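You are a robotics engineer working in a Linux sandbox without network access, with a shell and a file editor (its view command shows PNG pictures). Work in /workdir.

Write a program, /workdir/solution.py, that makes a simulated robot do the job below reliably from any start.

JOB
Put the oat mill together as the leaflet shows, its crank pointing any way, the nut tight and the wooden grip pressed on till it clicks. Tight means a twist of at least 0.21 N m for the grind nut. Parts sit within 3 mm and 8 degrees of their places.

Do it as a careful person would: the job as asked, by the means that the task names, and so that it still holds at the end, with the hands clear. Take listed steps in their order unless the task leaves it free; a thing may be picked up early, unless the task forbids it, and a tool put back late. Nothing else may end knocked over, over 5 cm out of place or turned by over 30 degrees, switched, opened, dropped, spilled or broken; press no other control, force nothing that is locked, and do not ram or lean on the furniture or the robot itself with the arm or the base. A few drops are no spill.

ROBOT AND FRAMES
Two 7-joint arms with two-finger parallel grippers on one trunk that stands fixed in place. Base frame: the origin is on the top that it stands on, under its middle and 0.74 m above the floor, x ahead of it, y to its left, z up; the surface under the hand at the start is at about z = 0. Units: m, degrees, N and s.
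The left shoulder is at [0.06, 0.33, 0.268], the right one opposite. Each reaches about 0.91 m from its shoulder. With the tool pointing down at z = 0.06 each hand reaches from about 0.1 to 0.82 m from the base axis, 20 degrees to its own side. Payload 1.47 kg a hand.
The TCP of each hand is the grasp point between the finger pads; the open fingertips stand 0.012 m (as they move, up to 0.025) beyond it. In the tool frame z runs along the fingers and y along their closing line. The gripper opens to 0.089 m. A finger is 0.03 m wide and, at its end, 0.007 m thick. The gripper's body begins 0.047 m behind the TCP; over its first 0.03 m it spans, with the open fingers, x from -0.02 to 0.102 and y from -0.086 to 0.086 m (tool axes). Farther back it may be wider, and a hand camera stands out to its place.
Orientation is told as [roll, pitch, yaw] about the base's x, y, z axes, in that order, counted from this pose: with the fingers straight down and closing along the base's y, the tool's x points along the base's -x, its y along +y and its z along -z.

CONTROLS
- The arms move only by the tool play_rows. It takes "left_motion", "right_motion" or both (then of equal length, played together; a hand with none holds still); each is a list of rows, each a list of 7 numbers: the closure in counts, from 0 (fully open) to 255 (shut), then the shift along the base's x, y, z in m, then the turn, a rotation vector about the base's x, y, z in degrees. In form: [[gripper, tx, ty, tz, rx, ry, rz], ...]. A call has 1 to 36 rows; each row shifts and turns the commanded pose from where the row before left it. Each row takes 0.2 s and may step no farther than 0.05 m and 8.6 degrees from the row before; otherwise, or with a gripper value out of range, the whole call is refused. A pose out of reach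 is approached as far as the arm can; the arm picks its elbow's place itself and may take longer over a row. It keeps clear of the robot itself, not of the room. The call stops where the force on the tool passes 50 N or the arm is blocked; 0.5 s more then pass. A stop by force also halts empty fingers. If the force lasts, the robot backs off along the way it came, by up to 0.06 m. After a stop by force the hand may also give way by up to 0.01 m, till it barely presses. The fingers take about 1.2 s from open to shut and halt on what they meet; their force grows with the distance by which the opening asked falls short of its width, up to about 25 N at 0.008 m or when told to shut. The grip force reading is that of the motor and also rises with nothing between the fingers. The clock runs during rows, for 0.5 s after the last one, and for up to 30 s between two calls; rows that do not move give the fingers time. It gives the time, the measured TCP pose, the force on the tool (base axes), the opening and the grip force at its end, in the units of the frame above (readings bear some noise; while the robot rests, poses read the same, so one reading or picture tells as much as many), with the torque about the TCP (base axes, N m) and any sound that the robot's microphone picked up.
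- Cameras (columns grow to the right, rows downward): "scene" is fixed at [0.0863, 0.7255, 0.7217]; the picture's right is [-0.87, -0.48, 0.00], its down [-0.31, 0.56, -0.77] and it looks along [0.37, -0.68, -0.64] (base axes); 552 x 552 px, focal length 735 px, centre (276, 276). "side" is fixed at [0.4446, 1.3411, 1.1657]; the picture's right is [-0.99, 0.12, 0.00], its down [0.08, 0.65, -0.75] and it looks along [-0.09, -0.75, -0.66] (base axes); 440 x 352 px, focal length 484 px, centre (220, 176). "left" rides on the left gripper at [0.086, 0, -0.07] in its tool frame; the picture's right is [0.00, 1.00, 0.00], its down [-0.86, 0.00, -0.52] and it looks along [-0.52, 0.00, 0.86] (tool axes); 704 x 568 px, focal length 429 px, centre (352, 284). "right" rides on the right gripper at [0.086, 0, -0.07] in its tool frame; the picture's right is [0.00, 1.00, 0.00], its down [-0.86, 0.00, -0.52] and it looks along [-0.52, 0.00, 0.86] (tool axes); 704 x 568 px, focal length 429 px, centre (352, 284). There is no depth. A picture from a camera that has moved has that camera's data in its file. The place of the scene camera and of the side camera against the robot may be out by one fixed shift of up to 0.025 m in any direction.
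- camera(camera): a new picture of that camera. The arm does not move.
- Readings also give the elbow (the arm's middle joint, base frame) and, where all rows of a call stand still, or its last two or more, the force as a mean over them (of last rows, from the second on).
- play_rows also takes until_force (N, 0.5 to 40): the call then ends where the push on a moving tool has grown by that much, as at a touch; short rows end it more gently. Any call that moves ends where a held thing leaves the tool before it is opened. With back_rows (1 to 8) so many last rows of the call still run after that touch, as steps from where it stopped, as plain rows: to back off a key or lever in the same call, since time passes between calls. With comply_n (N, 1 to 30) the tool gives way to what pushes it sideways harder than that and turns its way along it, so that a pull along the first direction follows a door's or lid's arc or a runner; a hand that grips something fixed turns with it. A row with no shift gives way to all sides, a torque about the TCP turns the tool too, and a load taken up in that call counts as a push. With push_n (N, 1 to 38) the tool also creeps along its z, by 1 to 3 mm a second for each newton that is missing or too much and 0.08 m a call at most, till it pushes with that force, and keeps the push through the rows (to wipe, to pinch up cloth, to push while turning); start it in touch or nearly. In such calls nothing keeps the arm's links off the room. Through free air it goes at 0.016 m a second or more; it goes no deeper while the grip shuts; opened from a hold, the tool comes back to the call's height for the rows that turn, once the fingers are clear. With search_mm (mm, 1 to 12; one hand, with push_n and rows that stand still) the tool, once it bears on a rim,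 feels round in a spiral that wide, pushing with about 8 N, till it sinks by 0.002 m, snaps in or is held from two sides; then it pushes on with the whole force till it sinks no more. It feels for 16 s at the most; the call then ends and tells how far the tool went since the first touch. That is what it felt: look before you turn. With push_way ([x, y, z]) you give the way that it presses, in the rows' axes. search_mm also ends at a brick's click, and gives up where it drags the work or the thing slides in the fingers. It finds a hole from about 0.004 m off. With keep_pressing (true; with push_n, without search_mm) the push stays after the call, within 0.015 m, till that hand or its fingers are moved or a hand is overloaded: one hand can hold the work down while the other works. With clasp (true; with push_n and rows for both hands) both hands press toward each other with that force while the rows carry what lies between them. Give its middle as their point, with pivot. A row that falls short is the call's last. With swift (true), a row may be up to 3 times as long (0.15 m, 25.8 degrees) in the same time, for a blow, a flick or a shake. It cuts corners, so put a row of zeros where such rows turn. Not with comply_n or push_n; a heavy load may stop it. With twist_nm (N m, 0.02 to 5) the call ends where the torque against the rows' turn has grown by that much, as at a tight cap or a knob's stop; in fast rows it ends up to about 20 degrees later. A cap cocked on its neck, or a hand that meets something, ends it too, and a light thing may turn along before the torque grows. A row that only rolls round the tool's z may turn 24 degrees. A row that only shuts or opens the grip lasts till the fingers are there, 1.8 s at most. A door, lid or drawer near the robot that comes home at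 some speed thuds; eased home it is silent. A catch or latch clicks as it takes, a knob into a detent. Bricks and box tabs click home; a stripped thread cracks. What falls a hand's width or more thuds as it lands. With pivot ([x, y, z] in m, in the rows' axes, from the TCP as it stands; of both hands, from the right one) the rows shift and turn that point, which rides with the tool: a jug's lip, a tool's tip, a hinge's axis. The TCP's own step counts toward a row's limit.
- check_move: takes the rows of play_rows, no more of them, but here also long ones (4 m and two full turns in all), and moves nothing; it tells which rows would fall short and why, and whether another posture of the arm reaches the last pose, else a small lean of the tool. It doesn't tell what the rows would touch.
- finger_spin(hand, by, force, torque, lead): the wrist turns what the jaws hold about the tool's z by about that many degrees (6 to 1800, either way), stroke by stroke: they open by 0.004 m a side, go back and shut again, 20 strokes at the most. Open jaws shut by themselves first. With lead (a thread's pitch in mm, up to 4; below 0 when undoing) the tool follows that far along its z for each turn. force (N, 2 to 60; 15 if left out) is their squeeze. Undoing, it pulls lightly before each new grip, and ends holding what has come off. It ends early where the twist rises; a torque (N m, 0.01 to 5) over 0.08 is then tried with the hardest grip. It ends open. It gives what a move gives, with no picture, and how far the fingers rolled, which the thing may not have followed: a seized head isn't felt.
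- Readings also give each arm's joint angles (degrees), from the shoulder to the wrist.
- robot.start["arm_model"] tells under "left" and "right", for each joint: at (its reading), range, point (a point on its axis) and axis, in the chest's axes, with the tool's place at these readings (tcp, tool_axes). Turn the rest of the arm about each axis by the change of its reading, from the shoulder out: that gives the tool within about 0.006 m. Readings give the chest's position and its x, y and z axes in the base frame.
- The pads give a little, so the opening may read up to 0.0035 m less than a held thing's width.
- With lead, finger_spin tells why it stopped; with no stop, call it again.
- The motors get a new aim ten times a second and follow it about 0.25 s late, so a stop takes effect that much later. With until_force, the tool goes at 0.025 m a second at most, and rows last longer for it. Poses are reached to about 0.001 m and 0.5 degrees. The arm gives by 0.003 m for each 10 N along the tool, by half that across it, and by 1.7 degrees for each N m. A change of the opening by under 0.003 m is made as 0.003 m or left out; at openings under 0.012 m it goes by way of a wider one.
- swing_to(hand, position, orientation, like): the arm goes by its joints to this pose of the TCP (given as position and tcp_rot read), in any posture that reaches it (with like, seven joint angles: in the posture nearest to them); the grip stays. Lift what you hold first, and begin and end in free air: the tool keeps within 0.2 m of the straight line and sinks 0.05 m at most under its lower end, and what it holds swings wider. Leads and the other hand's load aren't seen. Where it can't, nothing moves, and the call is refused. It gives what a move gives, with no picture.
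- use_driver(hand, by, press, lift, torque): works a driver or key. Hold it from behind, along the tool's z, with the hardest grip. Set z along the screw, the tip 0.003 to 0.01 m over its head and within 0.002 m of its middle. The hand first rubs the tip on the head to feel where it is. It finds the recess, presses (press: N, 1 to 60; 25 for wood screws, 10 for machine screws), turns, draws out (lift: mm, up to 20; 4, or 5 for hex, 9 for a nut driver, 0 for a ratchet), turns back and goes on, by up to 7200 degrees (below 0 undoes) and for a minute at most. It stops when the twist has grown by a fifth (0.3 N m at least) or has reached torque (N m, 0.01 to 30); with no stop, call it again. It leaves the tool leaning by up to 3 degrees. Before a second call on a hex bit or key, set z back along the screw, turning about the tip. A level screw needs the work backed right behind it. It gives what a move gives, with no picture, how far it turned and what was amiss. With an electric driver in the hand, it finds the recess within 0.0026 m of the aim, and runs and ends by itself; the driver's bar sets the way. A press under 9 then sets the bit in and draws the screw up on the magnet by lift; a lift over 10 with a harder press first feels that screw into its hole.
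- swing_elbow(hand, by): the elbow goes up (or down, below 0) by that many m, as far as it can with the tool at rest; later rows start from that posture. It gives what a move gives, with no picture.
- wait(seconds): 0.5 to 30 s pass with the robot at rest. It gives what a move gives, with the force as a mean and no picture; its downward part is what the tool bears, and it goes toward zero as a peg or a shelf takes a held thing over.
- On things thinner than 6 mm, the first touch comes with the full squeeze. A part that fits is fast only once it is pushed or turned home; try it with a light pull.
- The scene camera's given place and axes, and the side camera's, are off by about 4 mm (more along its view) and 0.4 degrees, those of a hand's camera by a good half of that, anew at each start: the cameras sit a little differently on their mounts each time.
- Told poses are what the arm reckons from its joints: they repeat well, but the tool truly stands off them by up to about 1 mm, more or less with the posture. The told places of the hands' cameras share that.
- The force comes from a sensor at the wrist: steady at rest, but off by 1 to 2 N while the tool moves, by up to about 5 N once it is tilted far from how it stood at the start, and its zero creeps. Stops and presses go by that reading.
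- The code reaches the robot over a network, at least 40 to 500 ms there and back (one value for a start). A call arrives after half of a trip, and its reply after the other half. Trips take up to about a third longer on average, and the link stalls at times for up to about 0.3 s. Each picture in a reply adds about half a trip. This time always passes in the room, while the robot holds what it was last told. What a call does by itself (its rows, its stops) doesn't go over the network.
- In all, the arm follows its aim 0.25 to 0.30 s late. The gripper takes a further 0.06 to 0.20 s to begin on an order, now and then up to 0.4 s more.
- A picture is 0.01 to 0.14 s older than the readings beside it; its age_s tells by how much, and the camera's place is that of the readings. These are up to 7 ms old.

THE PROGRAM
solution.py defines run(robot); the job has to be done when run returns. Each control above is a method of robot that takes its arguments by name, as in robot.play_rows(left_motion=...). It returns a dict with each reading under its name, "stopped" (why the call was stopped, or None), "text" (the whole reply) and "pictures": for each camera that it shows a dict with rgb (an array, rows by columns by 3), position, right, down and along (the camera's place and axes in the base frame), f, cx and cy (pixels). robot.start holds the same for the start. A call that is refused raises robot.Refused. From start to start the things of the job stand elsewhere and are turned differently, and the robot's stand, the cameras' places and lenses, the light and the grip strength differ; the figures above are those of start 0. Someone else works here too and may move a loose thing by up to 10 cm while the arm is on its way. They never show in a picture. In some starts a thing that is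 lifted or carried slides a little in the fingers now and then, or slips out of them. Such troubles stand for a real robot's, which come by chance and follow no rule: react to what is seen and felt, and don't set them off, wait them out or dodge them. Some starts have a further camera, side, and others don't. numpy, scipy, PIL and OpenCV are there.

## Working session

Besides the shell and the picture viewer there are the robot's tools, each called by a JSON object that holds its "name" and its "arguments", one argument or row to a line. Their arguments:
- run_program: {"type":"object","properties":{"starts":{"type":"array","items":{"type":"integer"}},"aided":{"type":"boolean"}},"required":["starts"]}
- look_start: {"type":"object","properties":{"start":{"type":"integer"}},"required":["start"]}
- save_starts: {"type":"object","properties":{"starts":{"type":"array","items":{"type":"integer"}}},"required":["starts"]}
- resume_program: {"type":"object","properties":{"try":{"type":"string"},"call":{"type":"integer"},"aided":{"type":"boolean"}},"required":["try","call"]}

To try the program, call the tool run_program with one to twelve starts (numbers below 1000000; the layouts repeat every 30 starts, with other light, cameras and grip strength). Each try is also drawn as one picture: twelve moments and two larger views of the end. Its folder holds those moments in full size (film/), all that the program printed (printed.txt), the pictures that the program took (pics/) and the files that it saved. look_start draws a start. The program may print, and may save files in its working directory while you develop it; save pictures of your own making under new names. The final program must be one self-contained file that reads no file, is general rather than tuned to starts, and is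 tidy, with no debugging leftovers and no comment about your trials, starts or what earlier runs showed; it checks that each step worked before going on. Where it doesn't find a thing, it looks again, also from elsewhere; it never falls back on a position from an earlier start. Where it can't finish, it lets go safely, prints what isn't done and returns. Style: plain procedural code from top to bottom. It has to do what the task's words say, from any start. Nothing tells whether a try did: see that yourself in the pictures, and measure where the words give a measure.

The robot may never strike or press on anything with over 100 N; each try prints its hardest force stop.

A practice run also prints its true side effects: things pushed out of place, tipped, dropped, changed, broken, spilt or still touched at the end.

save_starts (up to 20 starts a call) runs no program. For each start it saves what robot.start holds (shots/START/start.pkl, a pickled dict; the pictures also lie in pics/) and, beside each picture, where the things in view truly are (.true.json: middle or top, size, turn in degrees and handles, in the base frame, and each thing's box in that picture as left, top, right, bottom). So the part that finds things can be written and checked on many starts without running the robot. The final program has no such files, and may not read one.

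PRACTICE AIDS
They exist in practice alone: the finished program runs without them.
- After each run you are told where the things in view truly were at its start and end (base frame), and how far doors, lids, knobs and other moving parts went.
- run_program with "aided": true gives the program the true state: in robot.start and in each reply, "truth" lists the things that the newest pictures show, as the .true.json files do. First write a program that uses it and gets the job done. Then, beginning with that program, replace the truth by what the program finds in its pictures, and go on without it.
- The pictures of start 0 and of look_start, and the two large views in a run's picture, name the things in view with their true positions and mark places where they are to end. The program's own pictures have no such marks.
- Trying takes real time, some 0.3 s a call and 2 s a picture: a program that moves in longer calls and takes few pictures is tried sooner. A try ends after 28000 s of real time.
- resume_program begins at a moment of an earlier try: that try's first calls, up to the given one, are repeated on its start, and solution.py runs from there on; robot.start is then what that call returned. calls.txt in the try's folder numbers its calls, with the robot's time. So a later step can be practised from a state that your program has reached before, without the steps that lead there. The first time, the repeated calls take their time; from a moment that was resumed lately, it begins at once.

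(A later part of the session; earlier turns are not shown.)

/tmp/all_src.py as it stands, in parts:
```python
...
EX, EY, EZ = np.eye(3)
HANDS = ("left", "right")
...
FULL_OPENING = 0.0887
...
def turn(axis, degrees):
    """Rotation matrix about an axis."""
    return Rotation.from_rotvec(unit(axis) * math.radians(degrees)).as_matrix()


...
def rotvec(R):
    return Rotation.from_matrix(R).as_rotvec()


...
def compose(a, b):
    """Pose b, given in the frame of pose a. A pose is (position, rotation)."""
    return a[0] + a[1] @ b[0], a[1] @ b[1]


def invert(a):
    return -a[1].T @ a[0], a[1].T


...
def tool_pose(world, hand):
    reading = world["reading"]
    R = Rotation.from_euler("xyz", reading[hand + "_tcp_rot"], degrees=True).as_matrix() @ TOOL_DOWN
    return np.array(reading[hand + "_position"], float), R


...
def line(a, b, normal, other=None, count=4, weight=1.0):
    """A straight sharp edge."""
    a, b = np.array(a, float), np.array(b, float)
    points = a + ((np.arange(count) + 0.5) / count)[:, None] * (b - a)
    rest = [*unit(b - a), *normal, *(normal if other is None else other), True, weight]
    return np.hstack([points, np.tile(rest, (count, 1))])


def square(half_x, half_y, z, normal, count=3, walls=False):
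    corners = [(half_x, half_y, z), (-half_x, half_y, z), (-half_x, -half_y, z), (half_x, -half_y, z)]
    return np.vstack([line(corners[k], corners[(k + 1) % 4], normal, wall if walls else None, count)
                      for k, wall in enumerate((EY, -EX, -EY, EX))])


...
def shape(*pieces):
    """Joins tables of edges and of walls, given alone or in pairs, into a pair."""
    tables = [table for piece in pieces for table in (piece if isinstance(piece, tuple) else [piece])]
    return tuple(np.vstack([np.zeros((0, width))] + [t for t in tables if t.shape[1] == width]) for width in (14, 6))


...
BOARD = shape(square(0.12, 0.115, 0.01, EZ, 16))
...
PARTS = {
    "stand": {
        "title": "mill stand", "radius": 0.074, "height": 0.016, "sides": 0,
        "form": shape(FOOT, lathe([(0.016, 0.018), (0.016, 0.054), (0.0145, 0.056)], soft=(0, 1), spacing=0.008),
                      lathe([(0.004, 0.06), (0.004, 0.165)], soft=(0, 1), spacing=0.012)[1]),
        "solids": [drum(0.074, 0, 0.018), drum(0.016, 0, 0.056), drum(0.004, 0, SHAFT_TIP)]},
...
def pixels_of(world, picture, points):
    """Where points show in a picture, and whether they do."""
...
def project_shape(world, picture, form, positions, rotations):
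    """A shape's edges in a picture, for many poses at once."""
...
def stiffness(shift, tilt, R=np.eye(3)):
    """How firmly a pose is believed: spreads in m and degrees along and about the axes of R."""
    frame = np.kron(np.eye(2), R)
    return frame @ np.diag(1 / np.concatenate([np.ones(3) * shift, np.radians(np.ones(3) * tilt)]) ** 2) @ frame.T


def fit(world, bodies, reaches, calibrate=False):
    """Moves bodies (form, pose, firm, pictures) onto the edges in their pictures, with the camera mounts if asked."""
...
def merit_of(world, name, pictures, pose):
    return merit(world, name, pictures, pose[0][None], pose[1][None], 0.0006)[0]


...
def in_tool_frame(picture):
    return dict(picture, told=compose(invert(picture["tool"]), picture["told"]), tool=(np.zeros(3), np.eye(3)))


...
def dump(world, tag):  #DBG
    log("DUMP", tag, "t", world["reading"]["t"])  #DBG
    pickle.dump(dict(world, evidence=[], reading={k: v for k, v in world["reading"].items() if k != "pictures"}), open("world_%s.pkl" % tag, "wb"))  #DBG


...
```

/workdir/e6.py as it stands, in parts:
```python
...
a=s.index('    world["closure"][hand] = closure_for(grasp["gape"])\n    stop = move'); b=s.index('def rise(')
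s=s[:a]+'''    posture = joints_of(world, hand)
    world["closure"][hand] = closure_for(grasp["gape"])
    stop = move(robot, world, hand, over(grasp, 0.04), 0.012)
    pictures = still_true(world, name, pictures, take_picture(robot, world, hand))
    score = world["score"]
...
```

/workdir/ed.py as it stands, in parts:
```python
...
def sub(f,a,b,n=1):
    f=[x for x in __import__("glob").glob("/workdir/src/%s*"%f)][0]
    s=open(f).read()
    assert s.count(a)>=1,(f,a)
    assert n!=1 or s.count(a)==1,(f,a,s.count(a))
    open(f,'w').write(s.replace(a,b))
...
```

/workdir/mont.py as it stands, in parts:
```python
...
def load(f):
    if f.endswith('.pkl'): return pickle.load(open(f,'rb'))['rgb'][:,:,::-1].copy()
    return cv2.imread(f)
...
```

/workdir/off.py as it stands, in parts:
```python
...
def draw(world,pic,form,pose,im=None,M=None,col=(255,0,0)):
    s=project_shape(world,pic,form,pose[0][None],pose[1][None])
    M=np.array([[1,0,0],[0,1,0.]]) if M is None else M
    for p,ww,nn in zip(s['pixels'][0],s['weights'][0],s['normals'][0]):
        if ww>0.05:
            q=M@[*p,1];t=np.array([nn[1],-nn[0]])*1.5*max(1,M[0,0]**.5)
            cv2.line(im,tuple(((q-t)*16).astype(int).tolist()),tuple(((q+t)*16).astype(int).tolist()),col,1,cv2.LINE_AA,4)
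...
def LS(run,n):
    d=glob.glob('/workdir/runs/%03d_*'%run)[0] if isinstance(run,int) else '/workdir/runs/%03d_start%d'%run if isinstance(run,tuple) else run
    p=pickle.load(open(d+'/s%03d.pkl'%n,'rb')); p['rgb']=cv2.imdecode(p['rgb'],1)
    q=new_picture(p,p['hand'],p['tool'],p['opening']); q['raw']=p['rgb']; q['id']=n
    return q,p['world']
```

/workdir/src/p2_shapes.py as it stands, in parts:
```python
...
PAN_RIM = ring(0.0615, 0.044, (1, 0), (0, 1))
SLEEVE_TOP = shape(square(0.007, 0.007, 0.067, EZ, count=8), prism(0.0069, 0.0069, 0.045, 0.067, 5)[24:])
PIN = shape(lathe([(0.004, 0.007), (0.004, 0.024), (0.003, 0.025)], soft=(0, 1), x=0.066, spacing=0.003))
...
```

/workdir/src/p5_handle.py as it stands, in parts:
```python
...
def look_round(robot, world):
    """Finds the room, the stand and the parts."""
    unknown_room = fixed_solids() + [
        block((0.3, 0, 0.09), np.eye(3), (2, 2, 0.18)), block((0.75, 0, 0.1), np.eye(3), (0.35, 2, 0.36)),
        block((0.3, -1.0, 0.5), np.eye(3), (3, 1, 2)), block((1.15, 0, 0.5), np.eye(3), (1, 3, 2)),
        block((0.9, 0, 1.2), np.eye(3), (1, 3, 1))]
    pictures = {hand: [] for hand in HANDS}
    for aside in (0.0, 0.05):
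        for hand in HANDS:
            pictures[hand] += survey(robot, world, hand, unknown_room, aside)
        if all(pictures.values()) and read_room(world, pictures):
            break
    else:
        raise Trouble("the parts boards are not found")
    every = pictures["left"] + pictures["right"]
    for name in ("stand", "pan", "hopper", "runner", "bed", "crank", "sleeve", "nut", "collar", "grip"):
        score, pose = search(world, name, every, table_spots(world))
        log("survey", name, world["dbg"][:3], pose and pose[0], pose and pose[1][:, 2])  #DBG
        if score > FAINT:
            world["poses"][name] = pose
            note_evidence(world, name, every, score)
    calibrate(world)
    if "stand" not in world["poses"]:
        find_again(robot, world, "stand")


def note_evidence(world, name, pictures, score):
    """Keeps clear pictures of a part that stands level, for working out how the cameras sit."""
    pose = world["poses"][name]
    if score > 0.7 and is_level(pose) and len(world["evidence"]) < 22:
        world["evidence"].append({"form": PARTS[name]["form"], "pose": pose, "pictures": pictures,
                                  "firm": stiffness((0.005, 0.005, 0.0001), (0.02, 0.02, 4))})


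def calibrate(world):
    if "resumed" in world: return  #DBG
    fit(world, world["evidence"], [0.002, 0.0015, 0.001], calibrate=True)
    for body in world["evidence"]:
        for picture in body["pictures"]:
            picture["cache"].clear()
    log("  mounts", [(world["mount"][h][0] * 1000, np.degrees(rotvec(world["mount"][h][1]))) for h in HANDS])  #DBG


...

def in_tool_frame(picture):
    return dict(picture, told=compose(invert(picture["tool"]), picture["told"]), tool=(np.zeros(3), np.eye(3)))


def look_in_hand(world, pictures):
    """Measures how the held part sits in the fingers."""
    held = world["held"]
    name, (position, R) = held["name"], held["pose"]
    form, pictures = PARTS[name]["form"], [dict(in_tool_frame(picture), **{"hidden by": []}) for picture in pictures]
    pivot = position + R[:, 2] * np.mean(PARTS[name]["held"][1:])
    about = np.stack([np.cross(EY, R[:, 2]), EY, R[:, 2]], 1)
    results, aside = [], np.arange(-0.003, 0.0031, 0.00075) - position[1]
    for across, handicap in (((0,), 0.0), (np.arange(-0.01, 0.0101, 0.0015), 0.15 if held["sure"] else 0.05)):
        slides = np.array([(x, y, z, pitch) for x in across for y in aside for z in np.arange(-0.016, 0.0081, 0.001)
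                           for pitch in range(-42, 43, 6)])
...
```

View /workdir/runs/028_start8/film.png

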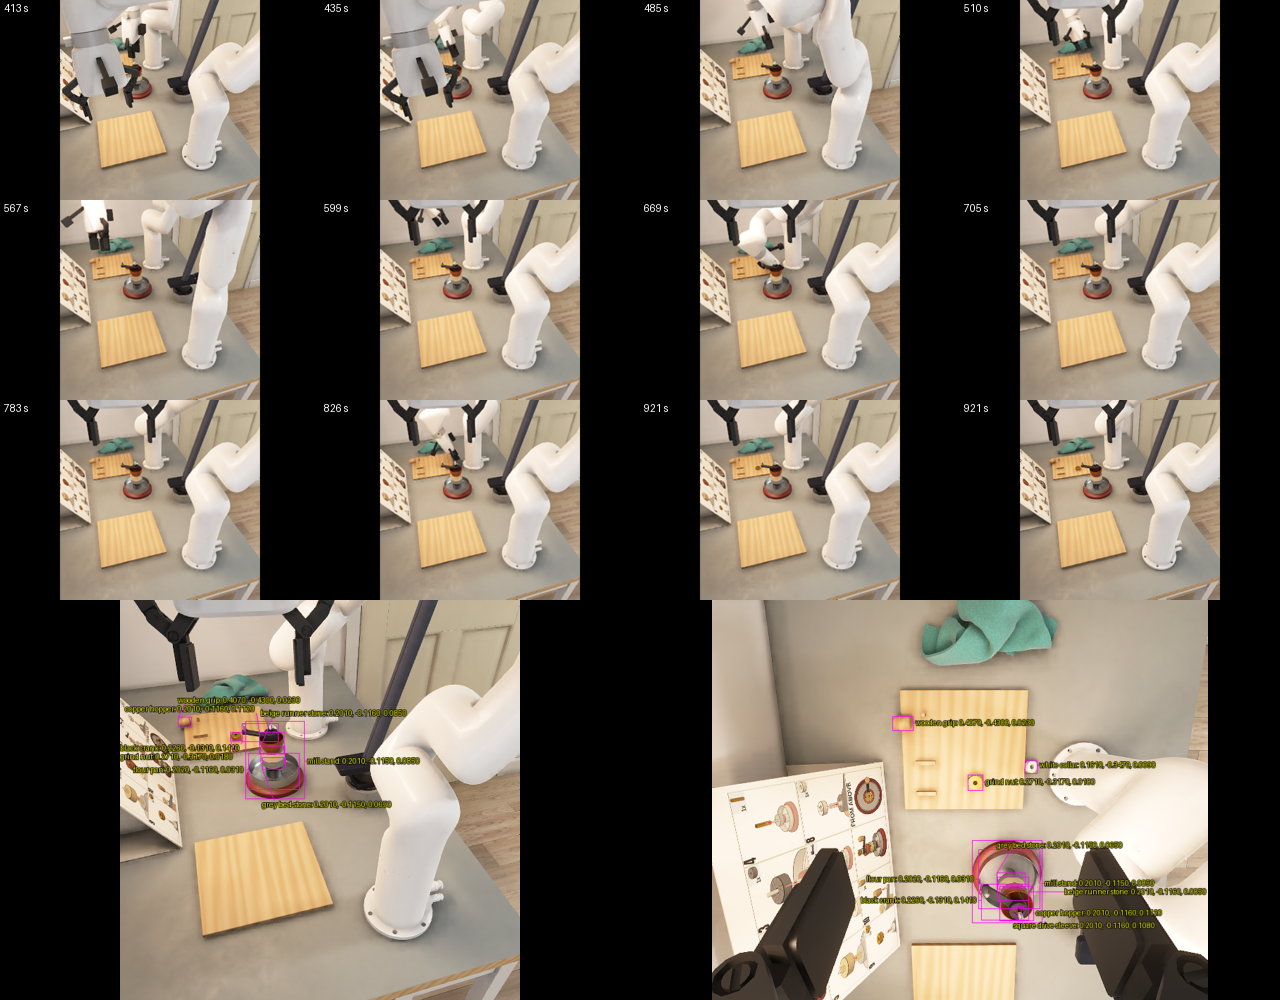

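```bash
cd /workdir && cat t_h.py; cat t_b.py; cat ed.py; python3 - <<'P'
import pickle
p=pickle.load(open('/workdir/runs/026_start0/s010.pkl','rb'))
print(p['world']['truth'].keys()); print(p['world']['truth'].get('grey bed stone'))
P
grep -h "mounts" runs/026_start0/log.txt | cut -c1-200
```

```text
exec(open('off.py').read())
def lines(a,b,c,d,e,op):
    h=op/2; tip=0.0121
    return [[line((-a,s*h,tip-0.005),(-a,s*h,tip-0.033),EX,count=8) for s in (-1,1)],
            [line((-0.011,s*h,tip-b),(0.011,s*h,tip-b),EX,count=8) for s in (-1,1)],
            [line((c,s*(h+d),tip-0.004),(c,s*(h+d),tip-0.016),EX,count=6) for s in (-1,1)],
            [line((c,s*(h+0.0035),tip-e),(c,s*(h+0.006),tip-e),EX,count=3) for s in (-1,1)]]
P=(0.0146,0.0015,0.015,0.007,0.0017)
D=[]
for s in (0,1,2,3,4,5,6,8):
    _,w=LS((26,s),45)
    for n in (2,5):
        p,_=LS((26,s),n); p['fingers']=p['fingers']*0; q=in_tool_frame(p); row=[]
        for L in lines(*P,p['opening']):
            for l in L:
                seen=project_shape(w,q,shape(l),np.zeros((1,3)),np.eye(3)[None])
                px,nn=seen['pixels'][0],seen['normals'][0]
                # the strongest dark-to-light step
                st=np.arange(-14,14.1,0.5); at=px[:,None]+st[:,None]*nn[:,None]
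                prof=cv2.remap(p['features'][...,0].copy(),at.astype(np.float32),None,cv2.INTER_LINEAR).mean(0)
                g=np.abs(prof[2:]-prof[:-2]); row.append(st[1:-1][g.argmax()])
        D.append(row); print(s,p['hand'][0],q['told'][0].round(4),(w['mount'][p['hand']][0]*1000).round(1),row and np.array(row))
D=np.array(D); print(np.median(D,0),D.std(0))
base=[project_shape(w,q,shape(L[0]),np.zeros((1,3)),np.eye(3)[None]) for L in lines(*P,p['opening'])]
for k,j in enumerate((0,1,3,4)):
    Q=list(P); Q[j]+=0.001
    s2=project_shape(w,q,shape(lines(*Q,p['opening'])[k][0]),np.zeros((1,3)),np.eye(3)[None])
    print(j,'px per mm',((s2['pixels']-base[k]['pixels'])*base[k]['normals']).sum(-1).mean())
exec(open('off.py').read())
import time
w=pickle.load(open('runs/026_start8/world_collar.pkl','rb'))
print({h:joints_of(w,h).round() for h in HANDS}, w['model']['left']['range'])
name='collar'
print(w['poses'][name])
grasps=grasps_for(w,name)
lift=0.085
routes = [[over(grasp, up) for up in (lift, lift / 2, 0)] for grasp in grasps]
costs, solids = np.array([grasp["cost"] for grasp in grasps]), solids_of(w)
for g in sorted(grasps,key=lambda g:g['cost'])[:25]: print(g['kind'],round(g['cost'],2),g['direct'],g['tool'][1][:,2].round(2),g['tool'][1][:,0].round(2),g['gape'])
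# park right
def parked(w,hand,view):
    x,y,yaw=view
    rotations = [tool_rotation(SIDE[hand] * (yaw + off), 18) for off in (0, -10, 10, -25, 25)]
    routes = [[(np.array([x, SIDE[hand] * y, 0.42]) - R @ CAMERA_ON_TOOL, R)] for R in rotations]
    p=plan(w,hand,routes,np.array([0,0,0,.5,.5]),OPEN_HAND,solids)
    return p[2][-1]
w['reading']=dict(w['reading'])
q=parked(w,'right',SURVEY_VIEWS[2]); print('park',q.round())
w['reading']['right_joint angles']=q
for op in (FULL_OPENING,gape_for(name)):
    t=time.time();p=plan(w,'left',routes,costs,hand_spheres(op),solids);print(p and (p[0],grasps[p[1]]['kind'],p[2]),time.time()-t)
import re
def sub(f,a,b,n=1):
    f=[x for x in __import__("glob").glob("/workdir/src/%s*"%f)][0]
    s=open(f).read()
    assert s.count(a)>=1,(f,a)
    assert n!=1 or s.count(a)==1,(f,a,s.count(a))
    open(f,'w').write(s.replace(a,b))
def func(f,name,new):
    f=[x for x in __import__("glob").glob("/workdir/src/%s*"%f)][0]
    s=open(f).read()
    m=re.search(r'^def %s\(.*?(?=^\n\n|\Z)'%name,s,re.S|re.M)
    open(f,'w').write(s[:m.start()]+new.lstrip('\n')+s[m.end():])
dict_keys(['mill stand', 'flour pan', 'grey bed stone', 'square drive sleeve', 'beige runner stone', 'copper hopper', 'black crank', 'white collar', 'grind nut', 'wooden grip', 'parts board', 'teal washcloth', 'oat mill leaflet'])
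{'name': 'grey bed stone', 'centre': [0.312, 0.207, 0.019], 'size': [0.056, 0.056, 0.018], 'yaw': -100.0, 'tilt': 0, 'foot_top_z': [0.01, 0.028]}
  mounts [(array([-0.788 , -0.0538,  2.2351]), array([ 0.1503, -0.1399, -0.3726])), (array([ 3.6078,  0.5131, -2.6086]), array([0.1939, 0.0441, 0.3661]))]
  mounts [(array([-1.8424, -0.708 ,  1.846 ]), array([ 0.0492, -0.0199, -0.6417])), (array([ 4.2685,  0.8589, -2.2949]), array([ 0.216 , -0.0233,  0.7085]))]
  mounts [(array([-1.6633, -1.5641,  2.0658]), array([-0.0717, -0.0439, -0.6803])), (array([ 4.2794,  0.8695, -2.1988]), array([ 0.2154, -0.0237,  0.7248]))]
  mounts [(array([-1.4799, -1.6512,  2.1361]), array([-0.0828, -0.0633, -0.6312])), (array([ 4.3062,  0.5834, -2.0979]), array([ 0.182 , -0.0305,  0.6596]))]
  mounts [(array([-1.4988, -1.6305,  2.2116]), array([-0.0792, -0.0594, -0.6062])), (array([ 4.266 ,  0.5708, -2.0986]), array([ 0.1824, -0.0269,  0.6292]))]
  mounts [(array([-1.3711, -1.667 ,  2.2856]), array([-0.08  , -0.0708, -0.5209])), (array([ 4.693 , -0.151 , -1.7238]), array([ 0.094 , -0.0894,  0.5169]))]
  mounts [(array([-1.3565, -1.6932,  2.3469]), array([-0.0825, -0.0705, -0.4884])), (array([ 4.9772,  0.0257, -1.5933]), array([ 0.1238, -0.1288,  0.4654]))]
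  mounts [(array([-1.3668, -1.6697,  2.3924]), array([-0.0793, -0.0673, -0.4727])), (array([ 5.0085,  0.0997, -1.5653]), array([ 0.1366, -0.1346,  0.4403]))]
  mounts [(array([-1.3776, -1.651 ,  2.4283]), array([-0.0758, -0.0647, -0.4541])), (array([ 4.9855,  0.1831, -1.5463]), array([ 0.1493, -0.1333,  0.4182]))]
  mounts [(array([-1.5024, -2.1302,  2.53  ]), array([-0.1381, -0.0459, -0.4165])), (array([ 4.87  ,  0.205 , -1.5605]), array([ 0.1555, -0.1201,  0.3772]))]
  mounts [(array([-1.5139, -2.1271,  2.5655]), array([-0.1377, -0.0431, -0.4015])), (array([ 4.8307,  0.2084, -1.572 ]), array([ 0.1573, -0.1161,  0.3594]))]
  mounts [(array([-1.5236, -2.0926,  2.5907]), array([-0.1328, -0.041 , -0.394 ])), (array([ 4.7842,  0.2647, -1.6123]), array([ 0.1656, -0.1102,  0.3494]))]
```

```bash
cd /workdir && cat > t_i.py <<'P'
exec(open('off.py').read())
import os
def true_bodies(p,w):
    out=[]
    for name in ('bed','runner','hopper','pan','collar','nut','stand'):
        t=w['truth'].get(PARTS[name]['title'])
        if not t or t.get('tilt',0)>0 or name in w['mill'][1:] or (w['held'] and w['held']['name']==name): continue
        if t['foot_top_z'][0]>0.011 or (name=='stand' and len(w['mill'])>1): continue
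        pose=(np.array([*t['centre'][:2],round(t['foot_top_z'][0],2)]),turn(EZ,t['yaw']))
        out.append({'form':PARTS[name]['form'],'pose':pose,'pictures':[p],'firm':stiffness((0.0004,0.0004,0.0001),(0.02,0.02,3))})
    return out
res={}
for s in (0,1,2,3,4,5,6,8):
    n=len(glob.glob('runs/026_start%d/s*.pkl'%s)); _,W=LS((26,s),n)
    m0=dict(W['mount']); bodies=[]; full={h:[] for h in HANDS}
    for k in range(1,min(n,48)):
        p,w=LS((26,s),k)
        if w['held']: continue
        p.pop('raw'); bodies+=true_bodies(p,w)
        if p['opening']>0.088: full[p['hand']].append(k)
    rng=np.random.default_rng(0)
    bodies=[b for b in bodies if merit_of(W,'bed',b['pictures'],b['pose'])>=0]
    fit(W,bodies[:150],[0.004,0.003,0.002,0.0015,0.001,0.001],calibrate=True)
    for h in HANDS:
        print(s,h,len(bodies),'run',(m0[h][0]*1000).round(1),np.degrees(rotvec(m0[h][1])).round(2),'true',(W['mount'][h][0]*1000).round(1),np.degrees(rotvec(W['mount'][h][1])).round(2),flush=True)
    res[s]=(dict(W['mount']),full)
pickle.dump(res,open('true_mounts.pkl','wb'))
P
time python3 t_i.py
```

```text
0 left 94 run [-1.5 -2.1  2.6] [-0.13 -0.04 -0.39] true [-0.5 -2.6  3.2] [-0.23 -0.19 -0.05]
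0 right 94 run [ 4.8  0.3 -1.6] [ 0.17 -0.11  0.35] true [ 3.3 -0.4 -1.1] [ 0.07  0.06 -0.03]
1 left 150 run [-0.2  0.6  0.4] [ 0.02 -0.13  0.18] true [-1.  -0.2 -0.6] [-0.07 -0.05  0.01]
1 right 150 run [ 0.6  0.4 -6.6] [ 0.12  0.05 -0.39] true [ 1.5  0.3 -6.8] [ 0.05 -0.03 -0.23]
2 left 129 run [0.4 3.1 0.9] [-0.18  0.03 -0.19] true [1.6 2.  0. ] [-0.28 -0.12 -0.27]
2 right 129 run [ 1.1 -1.  -4.3] [-0.14 -0.   -0.11] true [-0.7 -0.9 -3. ] [-0.07  0.17 -0.18]
3 left 101 run [-1.8 -2.1  1.8] [ 0.06  0.08 -0.33] true [-0.1 -2.6  2.5] [-0.01 -0.16  0.04]
3 right 101 run [1.4 0.2 0.4] [-0.06  0.01 -0.1 ] true [ 0.5 -0.1  1.4] [-0.14  0.2   0.  ]
4 left 156 run [-0.6  1.4 -1.5] [ 0.18 -0.    0.33] true [-1.5  0.8 -2.4] [0.13 0.06 0.03]
4 right 156 run [-0.  -0.6 -2.2] [ 0.15 -0.11 -0.21] true [ 1.3 -0.1 -1.9] [ 0.22 -0.3   0.01]
5 left 131 run [ 1.  -0.7 -2. ] [-0.04 -0.04 -0.13] true [-0.4 -1.  -1.7] [-0.11  0.14 -0.06]
5 right 131 run [-0.8 -0.3  0.6] [-0.   -0.01  0.01] true [-2.4 -0.2  1.2] [ 0.04  0.22 -0.11]
6 left 119 run [-2.1 -2.   3. ] [-0.06  0.24 -0.25] true [-1.9 -2.   3.7] [-0.05  0.18 -0.18]
6 right 119 run [ 0.4 -2.4 -7.6] [-0.01 -0.03 -0.06] true [ 1.6 -1.5 -6.7] [ 0.09 -0.17  0.5 ]
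8 left 113 run [-2.3 -1.3 -2.1] [ 0.25 -0.16  0.13] true [-2.7 -1.6 -1.5] [ 0.22 -0.08  0.2 ]
8 right 113 run [-0.7 -0.4 -7.1] [-0.19 -0.06  0.05] true [-1.4  1.  -6. ] [-0.03  0.03  0.19]
real	0m28.025s
user	0m27.371s
sys	0m0.716s
```

```bash
cd /workdir && cat > t_j.py <<'P'
exec(open('off.py').read())
res=pickle.load(open('true_mounts.pkl','rb'))
def lines(a,b,c,d,e,op):
    h=op/2; tip=0.0121
    return [[line((-a,s*h,tip-0.005),(-a,s*h,tip-0.033),EX,count=8) for s in (-1,1)],
            [line((-0.011,s*h,tip-b),(0.011,s*h,tip-b),EX,count=8) for s in (-1,1)],
            [line((c,s*(h+d),tip-0.004),(c,s*(h+d),tip-0.016),EX,count=6) for s in (-1,1)],
            [line((c,s*(h+0.0035),tip-e),(c,s*(h+0.006),tip-e),EX,count=3) for s in (-1,1)]]
P=(0.0135,0.0033,0.015,0.0079,0.0023)
D=[];ims=[]
for s in (0,1,2,3,4,5,6,8):
    _,w=LS((26,s),45); w['mount']=res[s][0]
    for hand in HANDS:
      rows=[]
      for n in res[s][1][hand][:3]:
        p,_=LS((26,s),n); p['fingers']=p['fingers']*0; q=in_tool_frame(p); row=[]
        for L in lines(*P,p['opening']):
            for l in L:
                seen=project_shape(w,q,shape(l),np.zeros((1,3)),np.eye(3)[None])
                px,nn=seen['pixels'][0],seen['normals'][0]
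                st=np.arange(-10,10.1,0.25); at=px[:,None]+st[:,None]*nn[:,None]
                prof=cv2.remap(p['features'][...,0].copy(),at.astype(np.float32),None,cv2.INTER_LINEAR).mean(0)
                g=np.abs(prof[4:]-prof[:-4]); row.append(st[2:-2][g.argmax()])
        rows.append(row)
      row=np.median(rows,0); D.append(row); print(s,p['hand'][0],p['opening'],q['told'][0].round(4),round(p['f']),(w['mount'][p['hand']][0]*1000).round(1),row)
      if s in (0,4):
        M=np.array([[2.,0,0],[0,2,-2*320]]); im=cv2.warpAffine(np.clip((p['raw'][:,:,::-1]/255.)**0.6*255,0,255).astype(np.uint8),M,(1408,400),flags=cv2.INTER_CUBIC)
        draw(w,q,shape(*[l for L in lines(*P,p['opening']) for l in L]),(np.zeros(3),np.eye(3)),im,M,(0,0,255)); ims.append(im)
D=np.array(D); print(np.median(D,0),D.std(0))
cv2.imwrite('v/a.png',np.vstack(ims[:3]))
P
python3 t_j.py
```

```text
0 l 0.0887 [ 0.0862  0.001  -0.0703] 429 [-0.5 -2.6  3.2] [-0.25 -0.25 -2.75  2.5  -1.75  1.   -3.75  2.75]
0 r 0.0887 [ 0.0845 -0.0003 -0.0698] 429 [ 3.3 -0.4 -1.1] [ 0.5   0.75 -2.25  1.   -0.5   1.   -1.75  1.  ]
1 l 0.0888 [ 0.0857  0.0007 -0.0702] 429 [-1.  -0.2 -0.6] [-1.25  0.   -0.25  2.5  -2.25  1.   -2.75  3.  ]
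1 r 0.0888 [ 0.0849 -0.0004 -0.0694] 429 [ 1.5  0.3 -6.8] [ 0.    0.   -0.25  0.5   0.25  0.25 -0.75  0.5 ]
2 l 0.0888 [ 0.0853  0.0009 -0.071 ] 429 [1.6 2.  0. ] [ 2.    3.   -3.25 -0.25  0.75  3.5  -2.25  3.25]
2 r 0.0888 [ 0.0849 -0.0005 -0.0693] 429 [-0.7 -0.9 -3. ] [-2.75 -2.75  0.25  5.75 -3.   -2.75 -3.    3.5 ]
3 l 0.089 [ 0.0855  0.0007 -0.0704] 429 [-0.1 -2.6  2.5] [ 1.75  0.75 -4.75  2.5   1.    0.5  -3.25  3.25]
3 r 0.089 [ 0.0848 -0.0007 -0.0691] 429 [ 0.5 -0.1  1.4] [-2.75 -4.5  -1.25  8.   -4.   -3.25 -4.5   4.75]
4 l 0.089 [ 0.0855  0.0005 -0.0707] 429 [-1.5  0.8 -2.4] [ 0.   -0.5  -2.5   3.5  -0.75  0.5  -3.    4.  ]
4 r 0.089 [ 0.0849 -0.0007 -0.0694] 429 [ 1.3 -0.1 -1.9] [ 3.5   1.   -3.   -0.5   3.75  0.    1.25 -0.75]
5 l 0.0887 [ 0.0856  0.0006 -0.0707] 429 [-0.4 -1.  -1.7] [ 0.    1.25 -1.   -0.25 -1.25  2.5  -2.25  1.25]
5 r 0.0887 [ 0.0848 -0.0006 -0.0695] 429 [-2.4 -0.2  1.2] [-1.   -3.    0.25  3.5  -2.   -2.25 -1.    1.  ]
6 l 0.0889 [ 0.0856  0.0006 -0.0706] 429 [-1.9 -2.   3.7] [ 0.75  0.5  -2.25  1.25 -0.75  2.25 -2.5   3.  ]
6 r 0.0889 [ 0.0847 -0.0007 -0.0694] 429 [ 1.6 -1.5 -6.7] [-1.   -3.25 -1.    4.25 -2.5  -2.5  -1.75  1.75]
8 l 0.0888 [ 0.0854  0.001  -0.0708] 429 [-2.7 -1.6 -1.5] [ 0.    1.25 -2.    0.75 -0.75  2.5  -2.75  2.5 ]
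8 r 0.0888 [ 0.0847 -0.0002 -0.0701] 429 [-1.4  1.  -6. ] [-0.25  0.   -1.    1.   -0.25  0.25 -0.75  0.5 ]
[ 0.     0.    -1.625  1.875 -0.75   0.5   -2.375  2.625] [1.5593 1.9384 1.3535 2.2656 1.7744 1.9623 1.3397 1.453 ]
```

View /workdir/v/a.png

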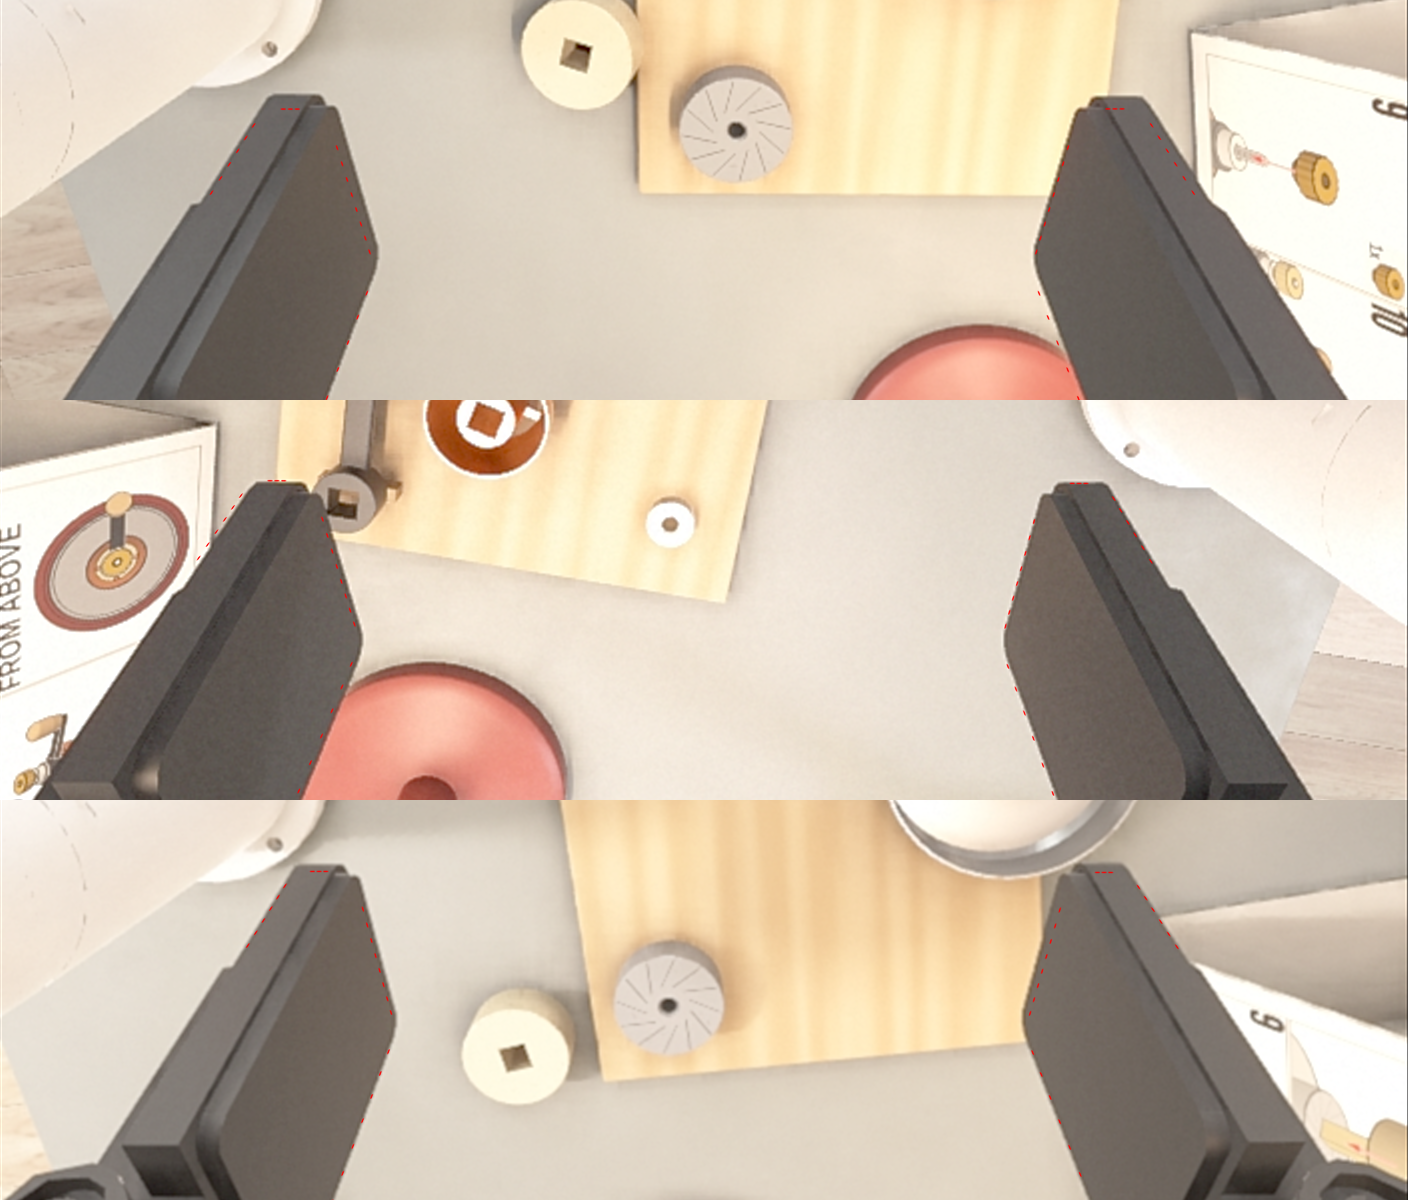

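```bash
cd /workdir && cat > t_k.py <<'P'
exec(open('off.py').read())
for f in sorted(glob.glob('shots/*/start.pkl'))[:2]:
    st=pickle.load(open(f,'rb')); w={'reading':st}
    for h in HANDS:
        t=st['pictures'][h]; c=compose(invert(tool_pose(w,h)),(np.array(t['position']),np.stack([t['right'],t['down'],t['along']],1)))
        print(h,c[0],c[1].round(4).tolist())
for n in range(1,40):
    p,w=LS((26,0),n); q=in_tool_frame(p); print(n,p['hand'],(q['told'][0]*1000).round(1),q['told'][1][:,2].round(4),q['told'][1][:,0].round(4))
P
python3 t_k.py; grep -n -m3 -A12 "camera" runs/026_start0/calls.txt | head -20; ls runs/00[1-5]*/ | head -40; grep -rl "camera" runs/00*/printed.txt | head
```

```text
left [ 0.0856  0.0005 -0.0706] [[0.0003, -0.8554, -0.518], [1.0, 0.0007, -0.0007], [0.0009, -0.518, 0.8554]]
right [ 0.0847 -0.0003 -0.0693] [[-0.001, -0.8555, -0.5177], [1.0, -0.0009, -0.0004], [-0.0, -0.5177, 0.8555]]
left [ 0.0855  0.0003 -0.0708] [[-0.0022, -0.8559, -0.5173], [1.0, -0.0025, -0.0001], [-0.0013, -0.5173, 0.8559]]
right [ 0.0851 -0.0002 -0.0697] [[-0.0019, -0.8552, -0.5183], [1.0, -0.0022, 0.0], [-0.0012, -0.5183, 0.8552]]
1 left [ 85.6   0.5 -70.8] [-0.518  -0.0009  0.8554] [-0.0019  1.     -0.0001]
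2 left [ 85.2   0.7 -70.8] [-0.5166 -0.0008  0.8562] [-0.0017  1.     -0.0001]
3 left [ 86.2   1.  -70.3] [-0.5179  0.0005  0.8555] [-0.0012  1.     -0.0013]
4 right [ 85.2  -0.6 -69.2] [-0.5187  0.0008  0.855 ] [ 0.0009  1.     -0.0004]
5 right [ 84.5  -0.6 -69.4] [-0.5155 -0.0005  0.8569] [-0.0007  1.      0.0002]
6 right [ 84.5  -0.3 -69.8] [-0.5168 -0.0006  0.8561] [0.0022 1.     0.002 ]
7 left [ 85.8   0.3 -70.4] [-0.5176  0.0035  0.8556] [ 0.0007  1.     -0.0037]
8 left [ 85.6   0.5 -70.9] [-0.5179  0.0008  0.8554] [-0.0007  1.     -0.0014]
9 left [ 85.6   0.4 -70.9] [-0.5174  0.001   0.8557] [ 0.0011  1.     -0.0005]
10 left [ 85.1   0.3 -69.8] [-0.5202 -0.0006  0.8541] [0.0015 1.     0.0017]
11 left [ 85.6  -0.1 -70.1] [-0.5159  0.0006  0.8567] [ 0.0004  1.     -0.0005]
12 left [ 86.2  -0.4 -70.3] [-0.516   0.0018  0.8566] [ 0.0015  1.     -0.0012]
13 left [ 85.3   0.3 -70.5] [-0.5173 -0.0002  0.8558] [-0.0003  1.      0.0001]
14 left [ 85.6   0.5 -70.2] [-0.5164  0.0001  0.8564] [-0.0003  1.     -0.0003]
15 left [ 85.4   1.5 -70.8] [-0.5166 -0.0012  0.8562] [-0.0016  1.      0.0005]
16 left [ 85.5   0.7 -70.9] [-0.5167  0.0016  0.8561] [ 0.0012  1.     -0.0011]
17 left [ 85.5   0.5 -70.9] [-0.5166  0.002   0.8562] [-0.0003  1.     -0.0026]
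18 left [ 85.6   0.2 -70.9] [-0.5174  0.0004  0.8558] [ 0.0003  1.     -0.0003]
19 left [ 85.7   1.5 -70.4] [-0.5159  0.0001  0.8566] [0.0003 1.     0.    ]
20 left [ 85.4   0.8 -70.6] [-0.5164  0.0007  0.8564] [-0.0002  1.     -0.001 ]
21 right [ 84.5  -0.8 -69.1] [-0.5173 -0.0022  0.8558] [0.0011 1.     0.0032]
22 right [ 84.9  -0.1 -69.5] [-0.5157 -0.0006  0.8567] [0.0008 1.     0.0011]
23 right [ 84.8  -0.7 -69.5] [-0.5168 -0.0003  0.8561] [0.0011 1.     0.001 ]
24 right [ 85.8  -0.7 -68.9] [-0.5169 -0.0001  0.856 ] [-0.002   1.     -0.0011]
25 right [ 85.3   0.  -69.2] [-0.5164 -0.0007  0.8563] [-0.0004  1.      0.0006]
26 right [ 84.8  -0.3 -69.1] [-0.516  -0.0004  0.8566] [-0.0005  1.      0.0002]
27 left [ 85.4   0.6 -70.2] [-0.5171  0.0001  0.8559] [ 0.0001  1.     -0.    ]
28 left [ 85.7   0.1 -71. ] [-0.5178  0.0006  0.8555] [0.0019 1.     0.0005]
29 left [ 85.6   0.1 -70.5] [-0.5165 -0.0003  0.8563] [-0.0008  1.     -0.0001]
30 left [ 85.6   0.7 -70.9] [-0.5201 -0.0006  0.8541] [-0.0009  1.      0.0001]
31 left [ 85.7   0.3 -70.9] [-0.5187 -0.0006  0.8549] [0.0003 1.     0.0009]
32 left [ 85.2   0.6 -71.4] [-0.5162 -0.0013  0.8564] [-0.0007  1.      0.0011]
33 left [ 85.5   0.7 -70.1] [-0.5178 -0.0008  0.8555] [-0.0001  1.      0.0009]
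34 left [ 85.5   0.6 -70.6] [-0.5161 -0.0011  0.8566] [-0.0002  1.      0.0012]
35 right [ 84.8  -0.2 -69.9] [-0.5154 -0.0011  0.857 ] [-0.0006  1.      0.0009]
36 right [ 85.1   0.3 -69.4] [-0.5182 -0.0023  0.8553] [-0.0029  1.      0.0009]
37 right [ 84.6  -0.2 -69.7] [-0.5175  0.0011  0.8557] [ 0.0013  1.     -0.0005]
38 right [ 85.   -0.6 -69.6] [-0.518   0.0008  0.8554] [ 0.0002  1.     -0.0008]
39 right [ 84.8  -0.4 -69.5] [-0.5185  0.0013  0.8551] [ 0.0009  1.     -0.001 ]
2:2 2.9 s camera
3-3 6.2 s swing_to
4:4 6.8 s camera
5-5 10.1 s swing_to
6:6 10.5 s camera
7-7 12.5 s swing_to
8-8 14.5 s swing_to
9-9 16.2 s swing_to
10-10 16.6 s camera
11-11 19.8 s swing_to
12-12 20.2 s camera
13-13 23.6 s swing_to
14-14 24.0 s camera
15-15 47.1 s swing_to
16-16 47.6 s camera
17-17 52.0 s play_rows
18-18 52.5 s camera
runs/003_start0/:
calls.txt
film.png
printed.txt
solution.py

runs/004_start7/:
bed0.pkl
bed1.pkl
calls.txt
closed.pkl
collar0.pkl
collar1.pkl
crank0.pkl
crank1.pkl
film.png
flour0.pkl
flour1.pkl
grip0.pkl
grip1.pkl
grip2.pkl
grip3.pkl
grip4.pkl
hopper0.pkl
hopper1.pkl
nut0.pkl
nut1.pkl
printed.txt
runner0.pkl
runner1.pkl
sleeve0.pkl
sleeve1.pkl
solution.py
stand0.pkl
stand1.pkl

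runs/005_start24/:
calls.txt
film.png
l0.pkl
```

```bash
cd /workdir && python3 - <<'P'
from ed import *
sub('p2','''SLEEVE_TOP =''','''OPEN_FINGERS = shape(*[line((x0, s * (FULL_OPENING / 2 + y0), z0), (x1, s * (FULL_OPENING / 2 + y1), z1), EX, count=count)
                       for (x0, y0, z0), (x1, y1, z1), count in (
                           ((-0.0135, 0, 0.007), (-0.0135, 0, -0.021), 8), ((-0.011, 0, 0.0098), (0.011, 0, 0.0098), 8),
                           ((0.015, 0.0081, 0.008), (0.015, 0.0081, -0.004), 6),
                           ((0.015, 0.0035, 0.0108), (0.015, 0.006, 0.0108), 3)) for s in (-1, 1)])
SLEEVE_TOP =''')
sub('p5','''def calibrate(world):
    if "resumed" in world: return  #DBG
    fit(world, world["evidence"], [0.002, 0.0015, 0.001], calibrate=True)''','''def in_tool_frame(picture):
    return dict(picture, told=compose(invert(picture["tool"]), picture["told"]), tool=(np.zeros(3), np.eye(3)))


def note_fingers(world, pictures):
    """Keeps one hand's pictures of its own open fingers, for working out how its camera sits."""
    pictures = [dict(in_tool_frame(picture), fingers=0 * picture["fingers"]) for picture in pictures]
    world["evidence"].append({"form": OPEN_FINGERS, "pose": (np.zeros(3), np.eye(3)), "pictures": pictures,
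                              "firm": stiffness(0.0002, 0.05)})


def calibrate(world, reaches=(0.002, 0.0015, 0.001)):
    if "resumed" in world: return  #DBG
    fit(world, world["evidence"], reaches, calibrate=True)''')
sub('p5','''def in_tool_frame(picture):
    return dict(picture, told=compose(invert(picture["tool"]), picture["told"]), tool=(np.zeros(3), np.eye(3)))


def look_in_hand''','''def look_in_hand''')
sub('p5','''    calibrate(world)
    if "stand" not in''','''    calibrate(world)
    for hand in HANDS:
        note_fingers(world, pictures[hand])
    calibrate(world, (0.004, 0.003, 0.003, 0.002, 0.0015, 0.001))
    if "stand" not in''')
P
sed -i 's/len(world\["evidence"\]) < 22/len(world["evidence"]) < 24/' src/p5_handle.py
cat > t_l.py <<'P'
exec(open('off.py').read())
def log(*a): pass
res=pickle.load(open('true_mounts.pkl','rb'))
def errors(W,s):
    E=[]
    for k in range(7,48):
        p,w=LS((26,s),k)
        if w['held']: continue
        for name in ('bed','collar','nut','hopper'):
            t=w['truth'].get(PARTS[name]['title'])
            if not t or t.get('tilt',0)>0 or name in w['mill'] or t['foot_top_z'][0]>0.011: continue
            pose=(np.array([*t['centre'][:2],round(t['foot_top_z'][0],2)]),turn(EZ,t['yaw']))
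            _,shown,_,loc=pixels_of(W,p,pose[0][None])
            if not shown[0] or loc[0,2]>0.25: continue
            b={'form':PARTS[name]['form'],'pose':pose,'pictures':[p],'firm':stiffness((0.003,0.003,0.0001),(0.02,0.02,3))}
            fit(W,[b],[0.003,0.003,0.002,0.001,0.001])
            if merit_of(W,name,[p],b['pose'])>0.6: E.append(np.linalg.norm(b['pose'][0]-pose[0])*1000)
    return '%d rms %.2f max %.2f'%(len(E),np.sqrt(np.mean(np.square(E))),max(E))
for s in map(int,sys.argv[1:]):
    _,w7=LS((26,s),7); _,wl=LS((26,s),47); pics=[LS((26,s),k)[0] for k in range(1,7)]
    W=dict(w7); W['mount']=dict(W['mount']); W['evidence']=[]
    by={h:[p for p in pics if p['hand']==h] for h in HANDS}
    W['evidence']=[{"form": BOARD, "pose": b, "pictures": by[h],"firm": stiffness((0.01, 0.01, 0.0001), (0.02, 0.02, 3))} for b,h in zip(W['boards'],HANDS)]
    for name in W['poses']: note_evidence(W,name,pics,merit_of(W,name,pics,W['poses'][name]))
    e0=errors(W,s); e1=errors(wl,s)
    for h in HANDS: note_fingers(W,by[h])
    calibrate(W,(0.004, 0.003, 0.003, 0.002, 0.0015, 0.001))
    print(s,'survey',e0,'| late',e1,'| fingers',errors(W,s),'| true',errors(dict(W,mount=res[s][0]),s))
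    for h in HANDS: print('   ',h,(W['mount'][h][0]*1000).round(1),np.degrees(rotvec(W['mount'][h][1])).round(2),'true',(res[s][0][h][0]*1000).round(1),np.degrees(rotvec(res[s][0][h][1])).round(2),(W['evidence'][-2+HANDS.index(h)]['pose'][0]*1000).round(1),flush=True)
P
(python3 t_l.py 0 1 2 3 > /tmp/a.txt &  python3 t_l.py 4 5 6 8 > /tmp/b.txt; wait); cat /tmp/a.txt /tmp/b.txt
```

```text
0 survey 11 rms 1.63 max 3.77 | late 11 rms 1.33 max 3.15 | fingers 10 rms 0.46 max 0.87 | true 10 rms 0.47 max 0.77
    left [-0.8 -2.2  3.2] [-0.14 -0.13 -0.24] true [-0.5 -2.6  3.2] [-0.23 -0.19 -0.05] [-0.1  0.   0. ]
    right [ 3.4 -0.5 -1.3] [0.07 0.07 0.17] true [ 3.3 -0.4 -1.1] [ 0.07  0.06 -0.03] [-0.   0.1 -0.3]
1 survey 15 rms 0.96 max 1.28 | late 15 rms 1.13 max 1.74 | fingers 15 rms 0.75 max 1.57 | true 15 rms 0.52 max 0.85
    left [-0.7  0.  -0.1] [-0.06 -0.08  0.13] true [-1.  -0.2 -0.6] [-0.07 -0.05  0.01] [-0.   0.1 -0. ]
    right [ 1.2  0.1 -6. ] [ 0.09 -0.02 -0.37] true [ 1.5  0.3 -6.8] [ 0.05 -0.03 -0.23] [-0.2 -0.1  0. ]
2 survey 16 rms 1.91 max 3.34 | late 19 rms 1.93 max 3.71 | fingers 19 rms 1.71 max 3.60 | true 19 rms 0.74 max 1.71
    left [1.  2.2 0.6] [-0.3  -0.04 -0.17] true [1.6 2.  0. ] [-0.28 -0.12 -0.27] [-0.1  0.  -0.1]
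    right [ 0.5 -0.7 -3.8] [-0.11  0.07 -0.02] true [-0.7 -0.9 -3. ] [-0.07  0.17 -0.18] [-0.   0.  -0.4]
3 survey 5 rms 1.11 max 1.81 | late 5 rms 0.79 max 1.24 | fingers 5 rms 1.24 max 1.95 | true 5 rms 0.52 max 0.84
    left [-0.7 -2.4  1.8] [ 0.03 -0.03 -0.01] true [-0.1 -2.6  2.5] [-0.01 -0.16  0.04] [ 0.1 -0.1 -0.3]
    right [2.  0.4 0.1] [-0.04 -0.07  0.11] true [ 0.5 -0.1  1.4] [-0.14  0.2   0.  ] [ 0.2 -0.  -0.3]
4 survey 21 rms 1.71 max 2.52 | late 21 rms 1.40 max 1.98 | fingers 21 rms 0.93 max 1.24 | true 21 rms 0.72 max 1.43
    left [-1.3  1.1 -2.3] [0.13 0.07 0.13] true [-1.5  0.8 -2.4] [0.13 0.06 0.03] [-0.2  0.1  0.2]
    right [ 0.4 -0.9 -1.6] [ 0.11 -0.15 -0.05] true [ 1.3 -0.1 -1.9] [ 0.22 -0.3   0.01] [-0.2 -0.1 -0.1]
5 survey 8 rms 1.40 max 1.75 | late 8 rms 1.41 max 1.80 | fingers 8 rms 0.94 max 1.34 | true 8 rms 0.68 max 1.47
    left [-0.5 -0.9 -1.1] [-0.07  0.15 -0.13] true [-0.4 -1.  -1.7] [-0.11  0.14 -0.06] [ 0.   0.2 -0.4]
    right [-1.4 -0.8  1. ] [-0.07  0.07  0.01] true [-2.4 -0.2  1.2] [ 0.04  0.22 -0.11] [ 0.   0.1 -0.3]
6 survey 3 rms 0.54 max 0.72 | late 3 rms 0.85 max 0.92 | fingers 3 rms 0.31 max 0.34 | true 3 rms 0.24 max 0.34
    left [-2.  -2.   3.9] [-0.04  0.23 -0.14] true [-1.9 -2.   3.7] [-0.05  0.18 -0.18] [ 0.2  0.1 -0.3]
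    right [ 2.1 -1.6 -7.2] [ 0.05 -0.22  0.38] true [ 1.6 -1.5 -6.7] [ 0.09 -0.17  0.5 ] [ 0.  -0.1 -0.3]
8 survey 14 rms 0.93 max 1.64 | late 14 rms 1.21 max 2.16 | fingers 14 rms 0.53 max 1.19 | true 14 rms 0.51 max 1.02
    left [-2.9 -1.5 -1.4] [ 0.23 -0.08  0.15] true [-2.7 -1.6 -1.5] [ 0.22 -0.08  0.2 ] [ 0.2 -0.  -0.3]
    right [-1.3  0.7 -5.8] [-0.07  0.03  0.13] true [-1.4  1.  -6. ] [-0.03  0.03  0.19] [ 0.1  0.1 -0.4]
```

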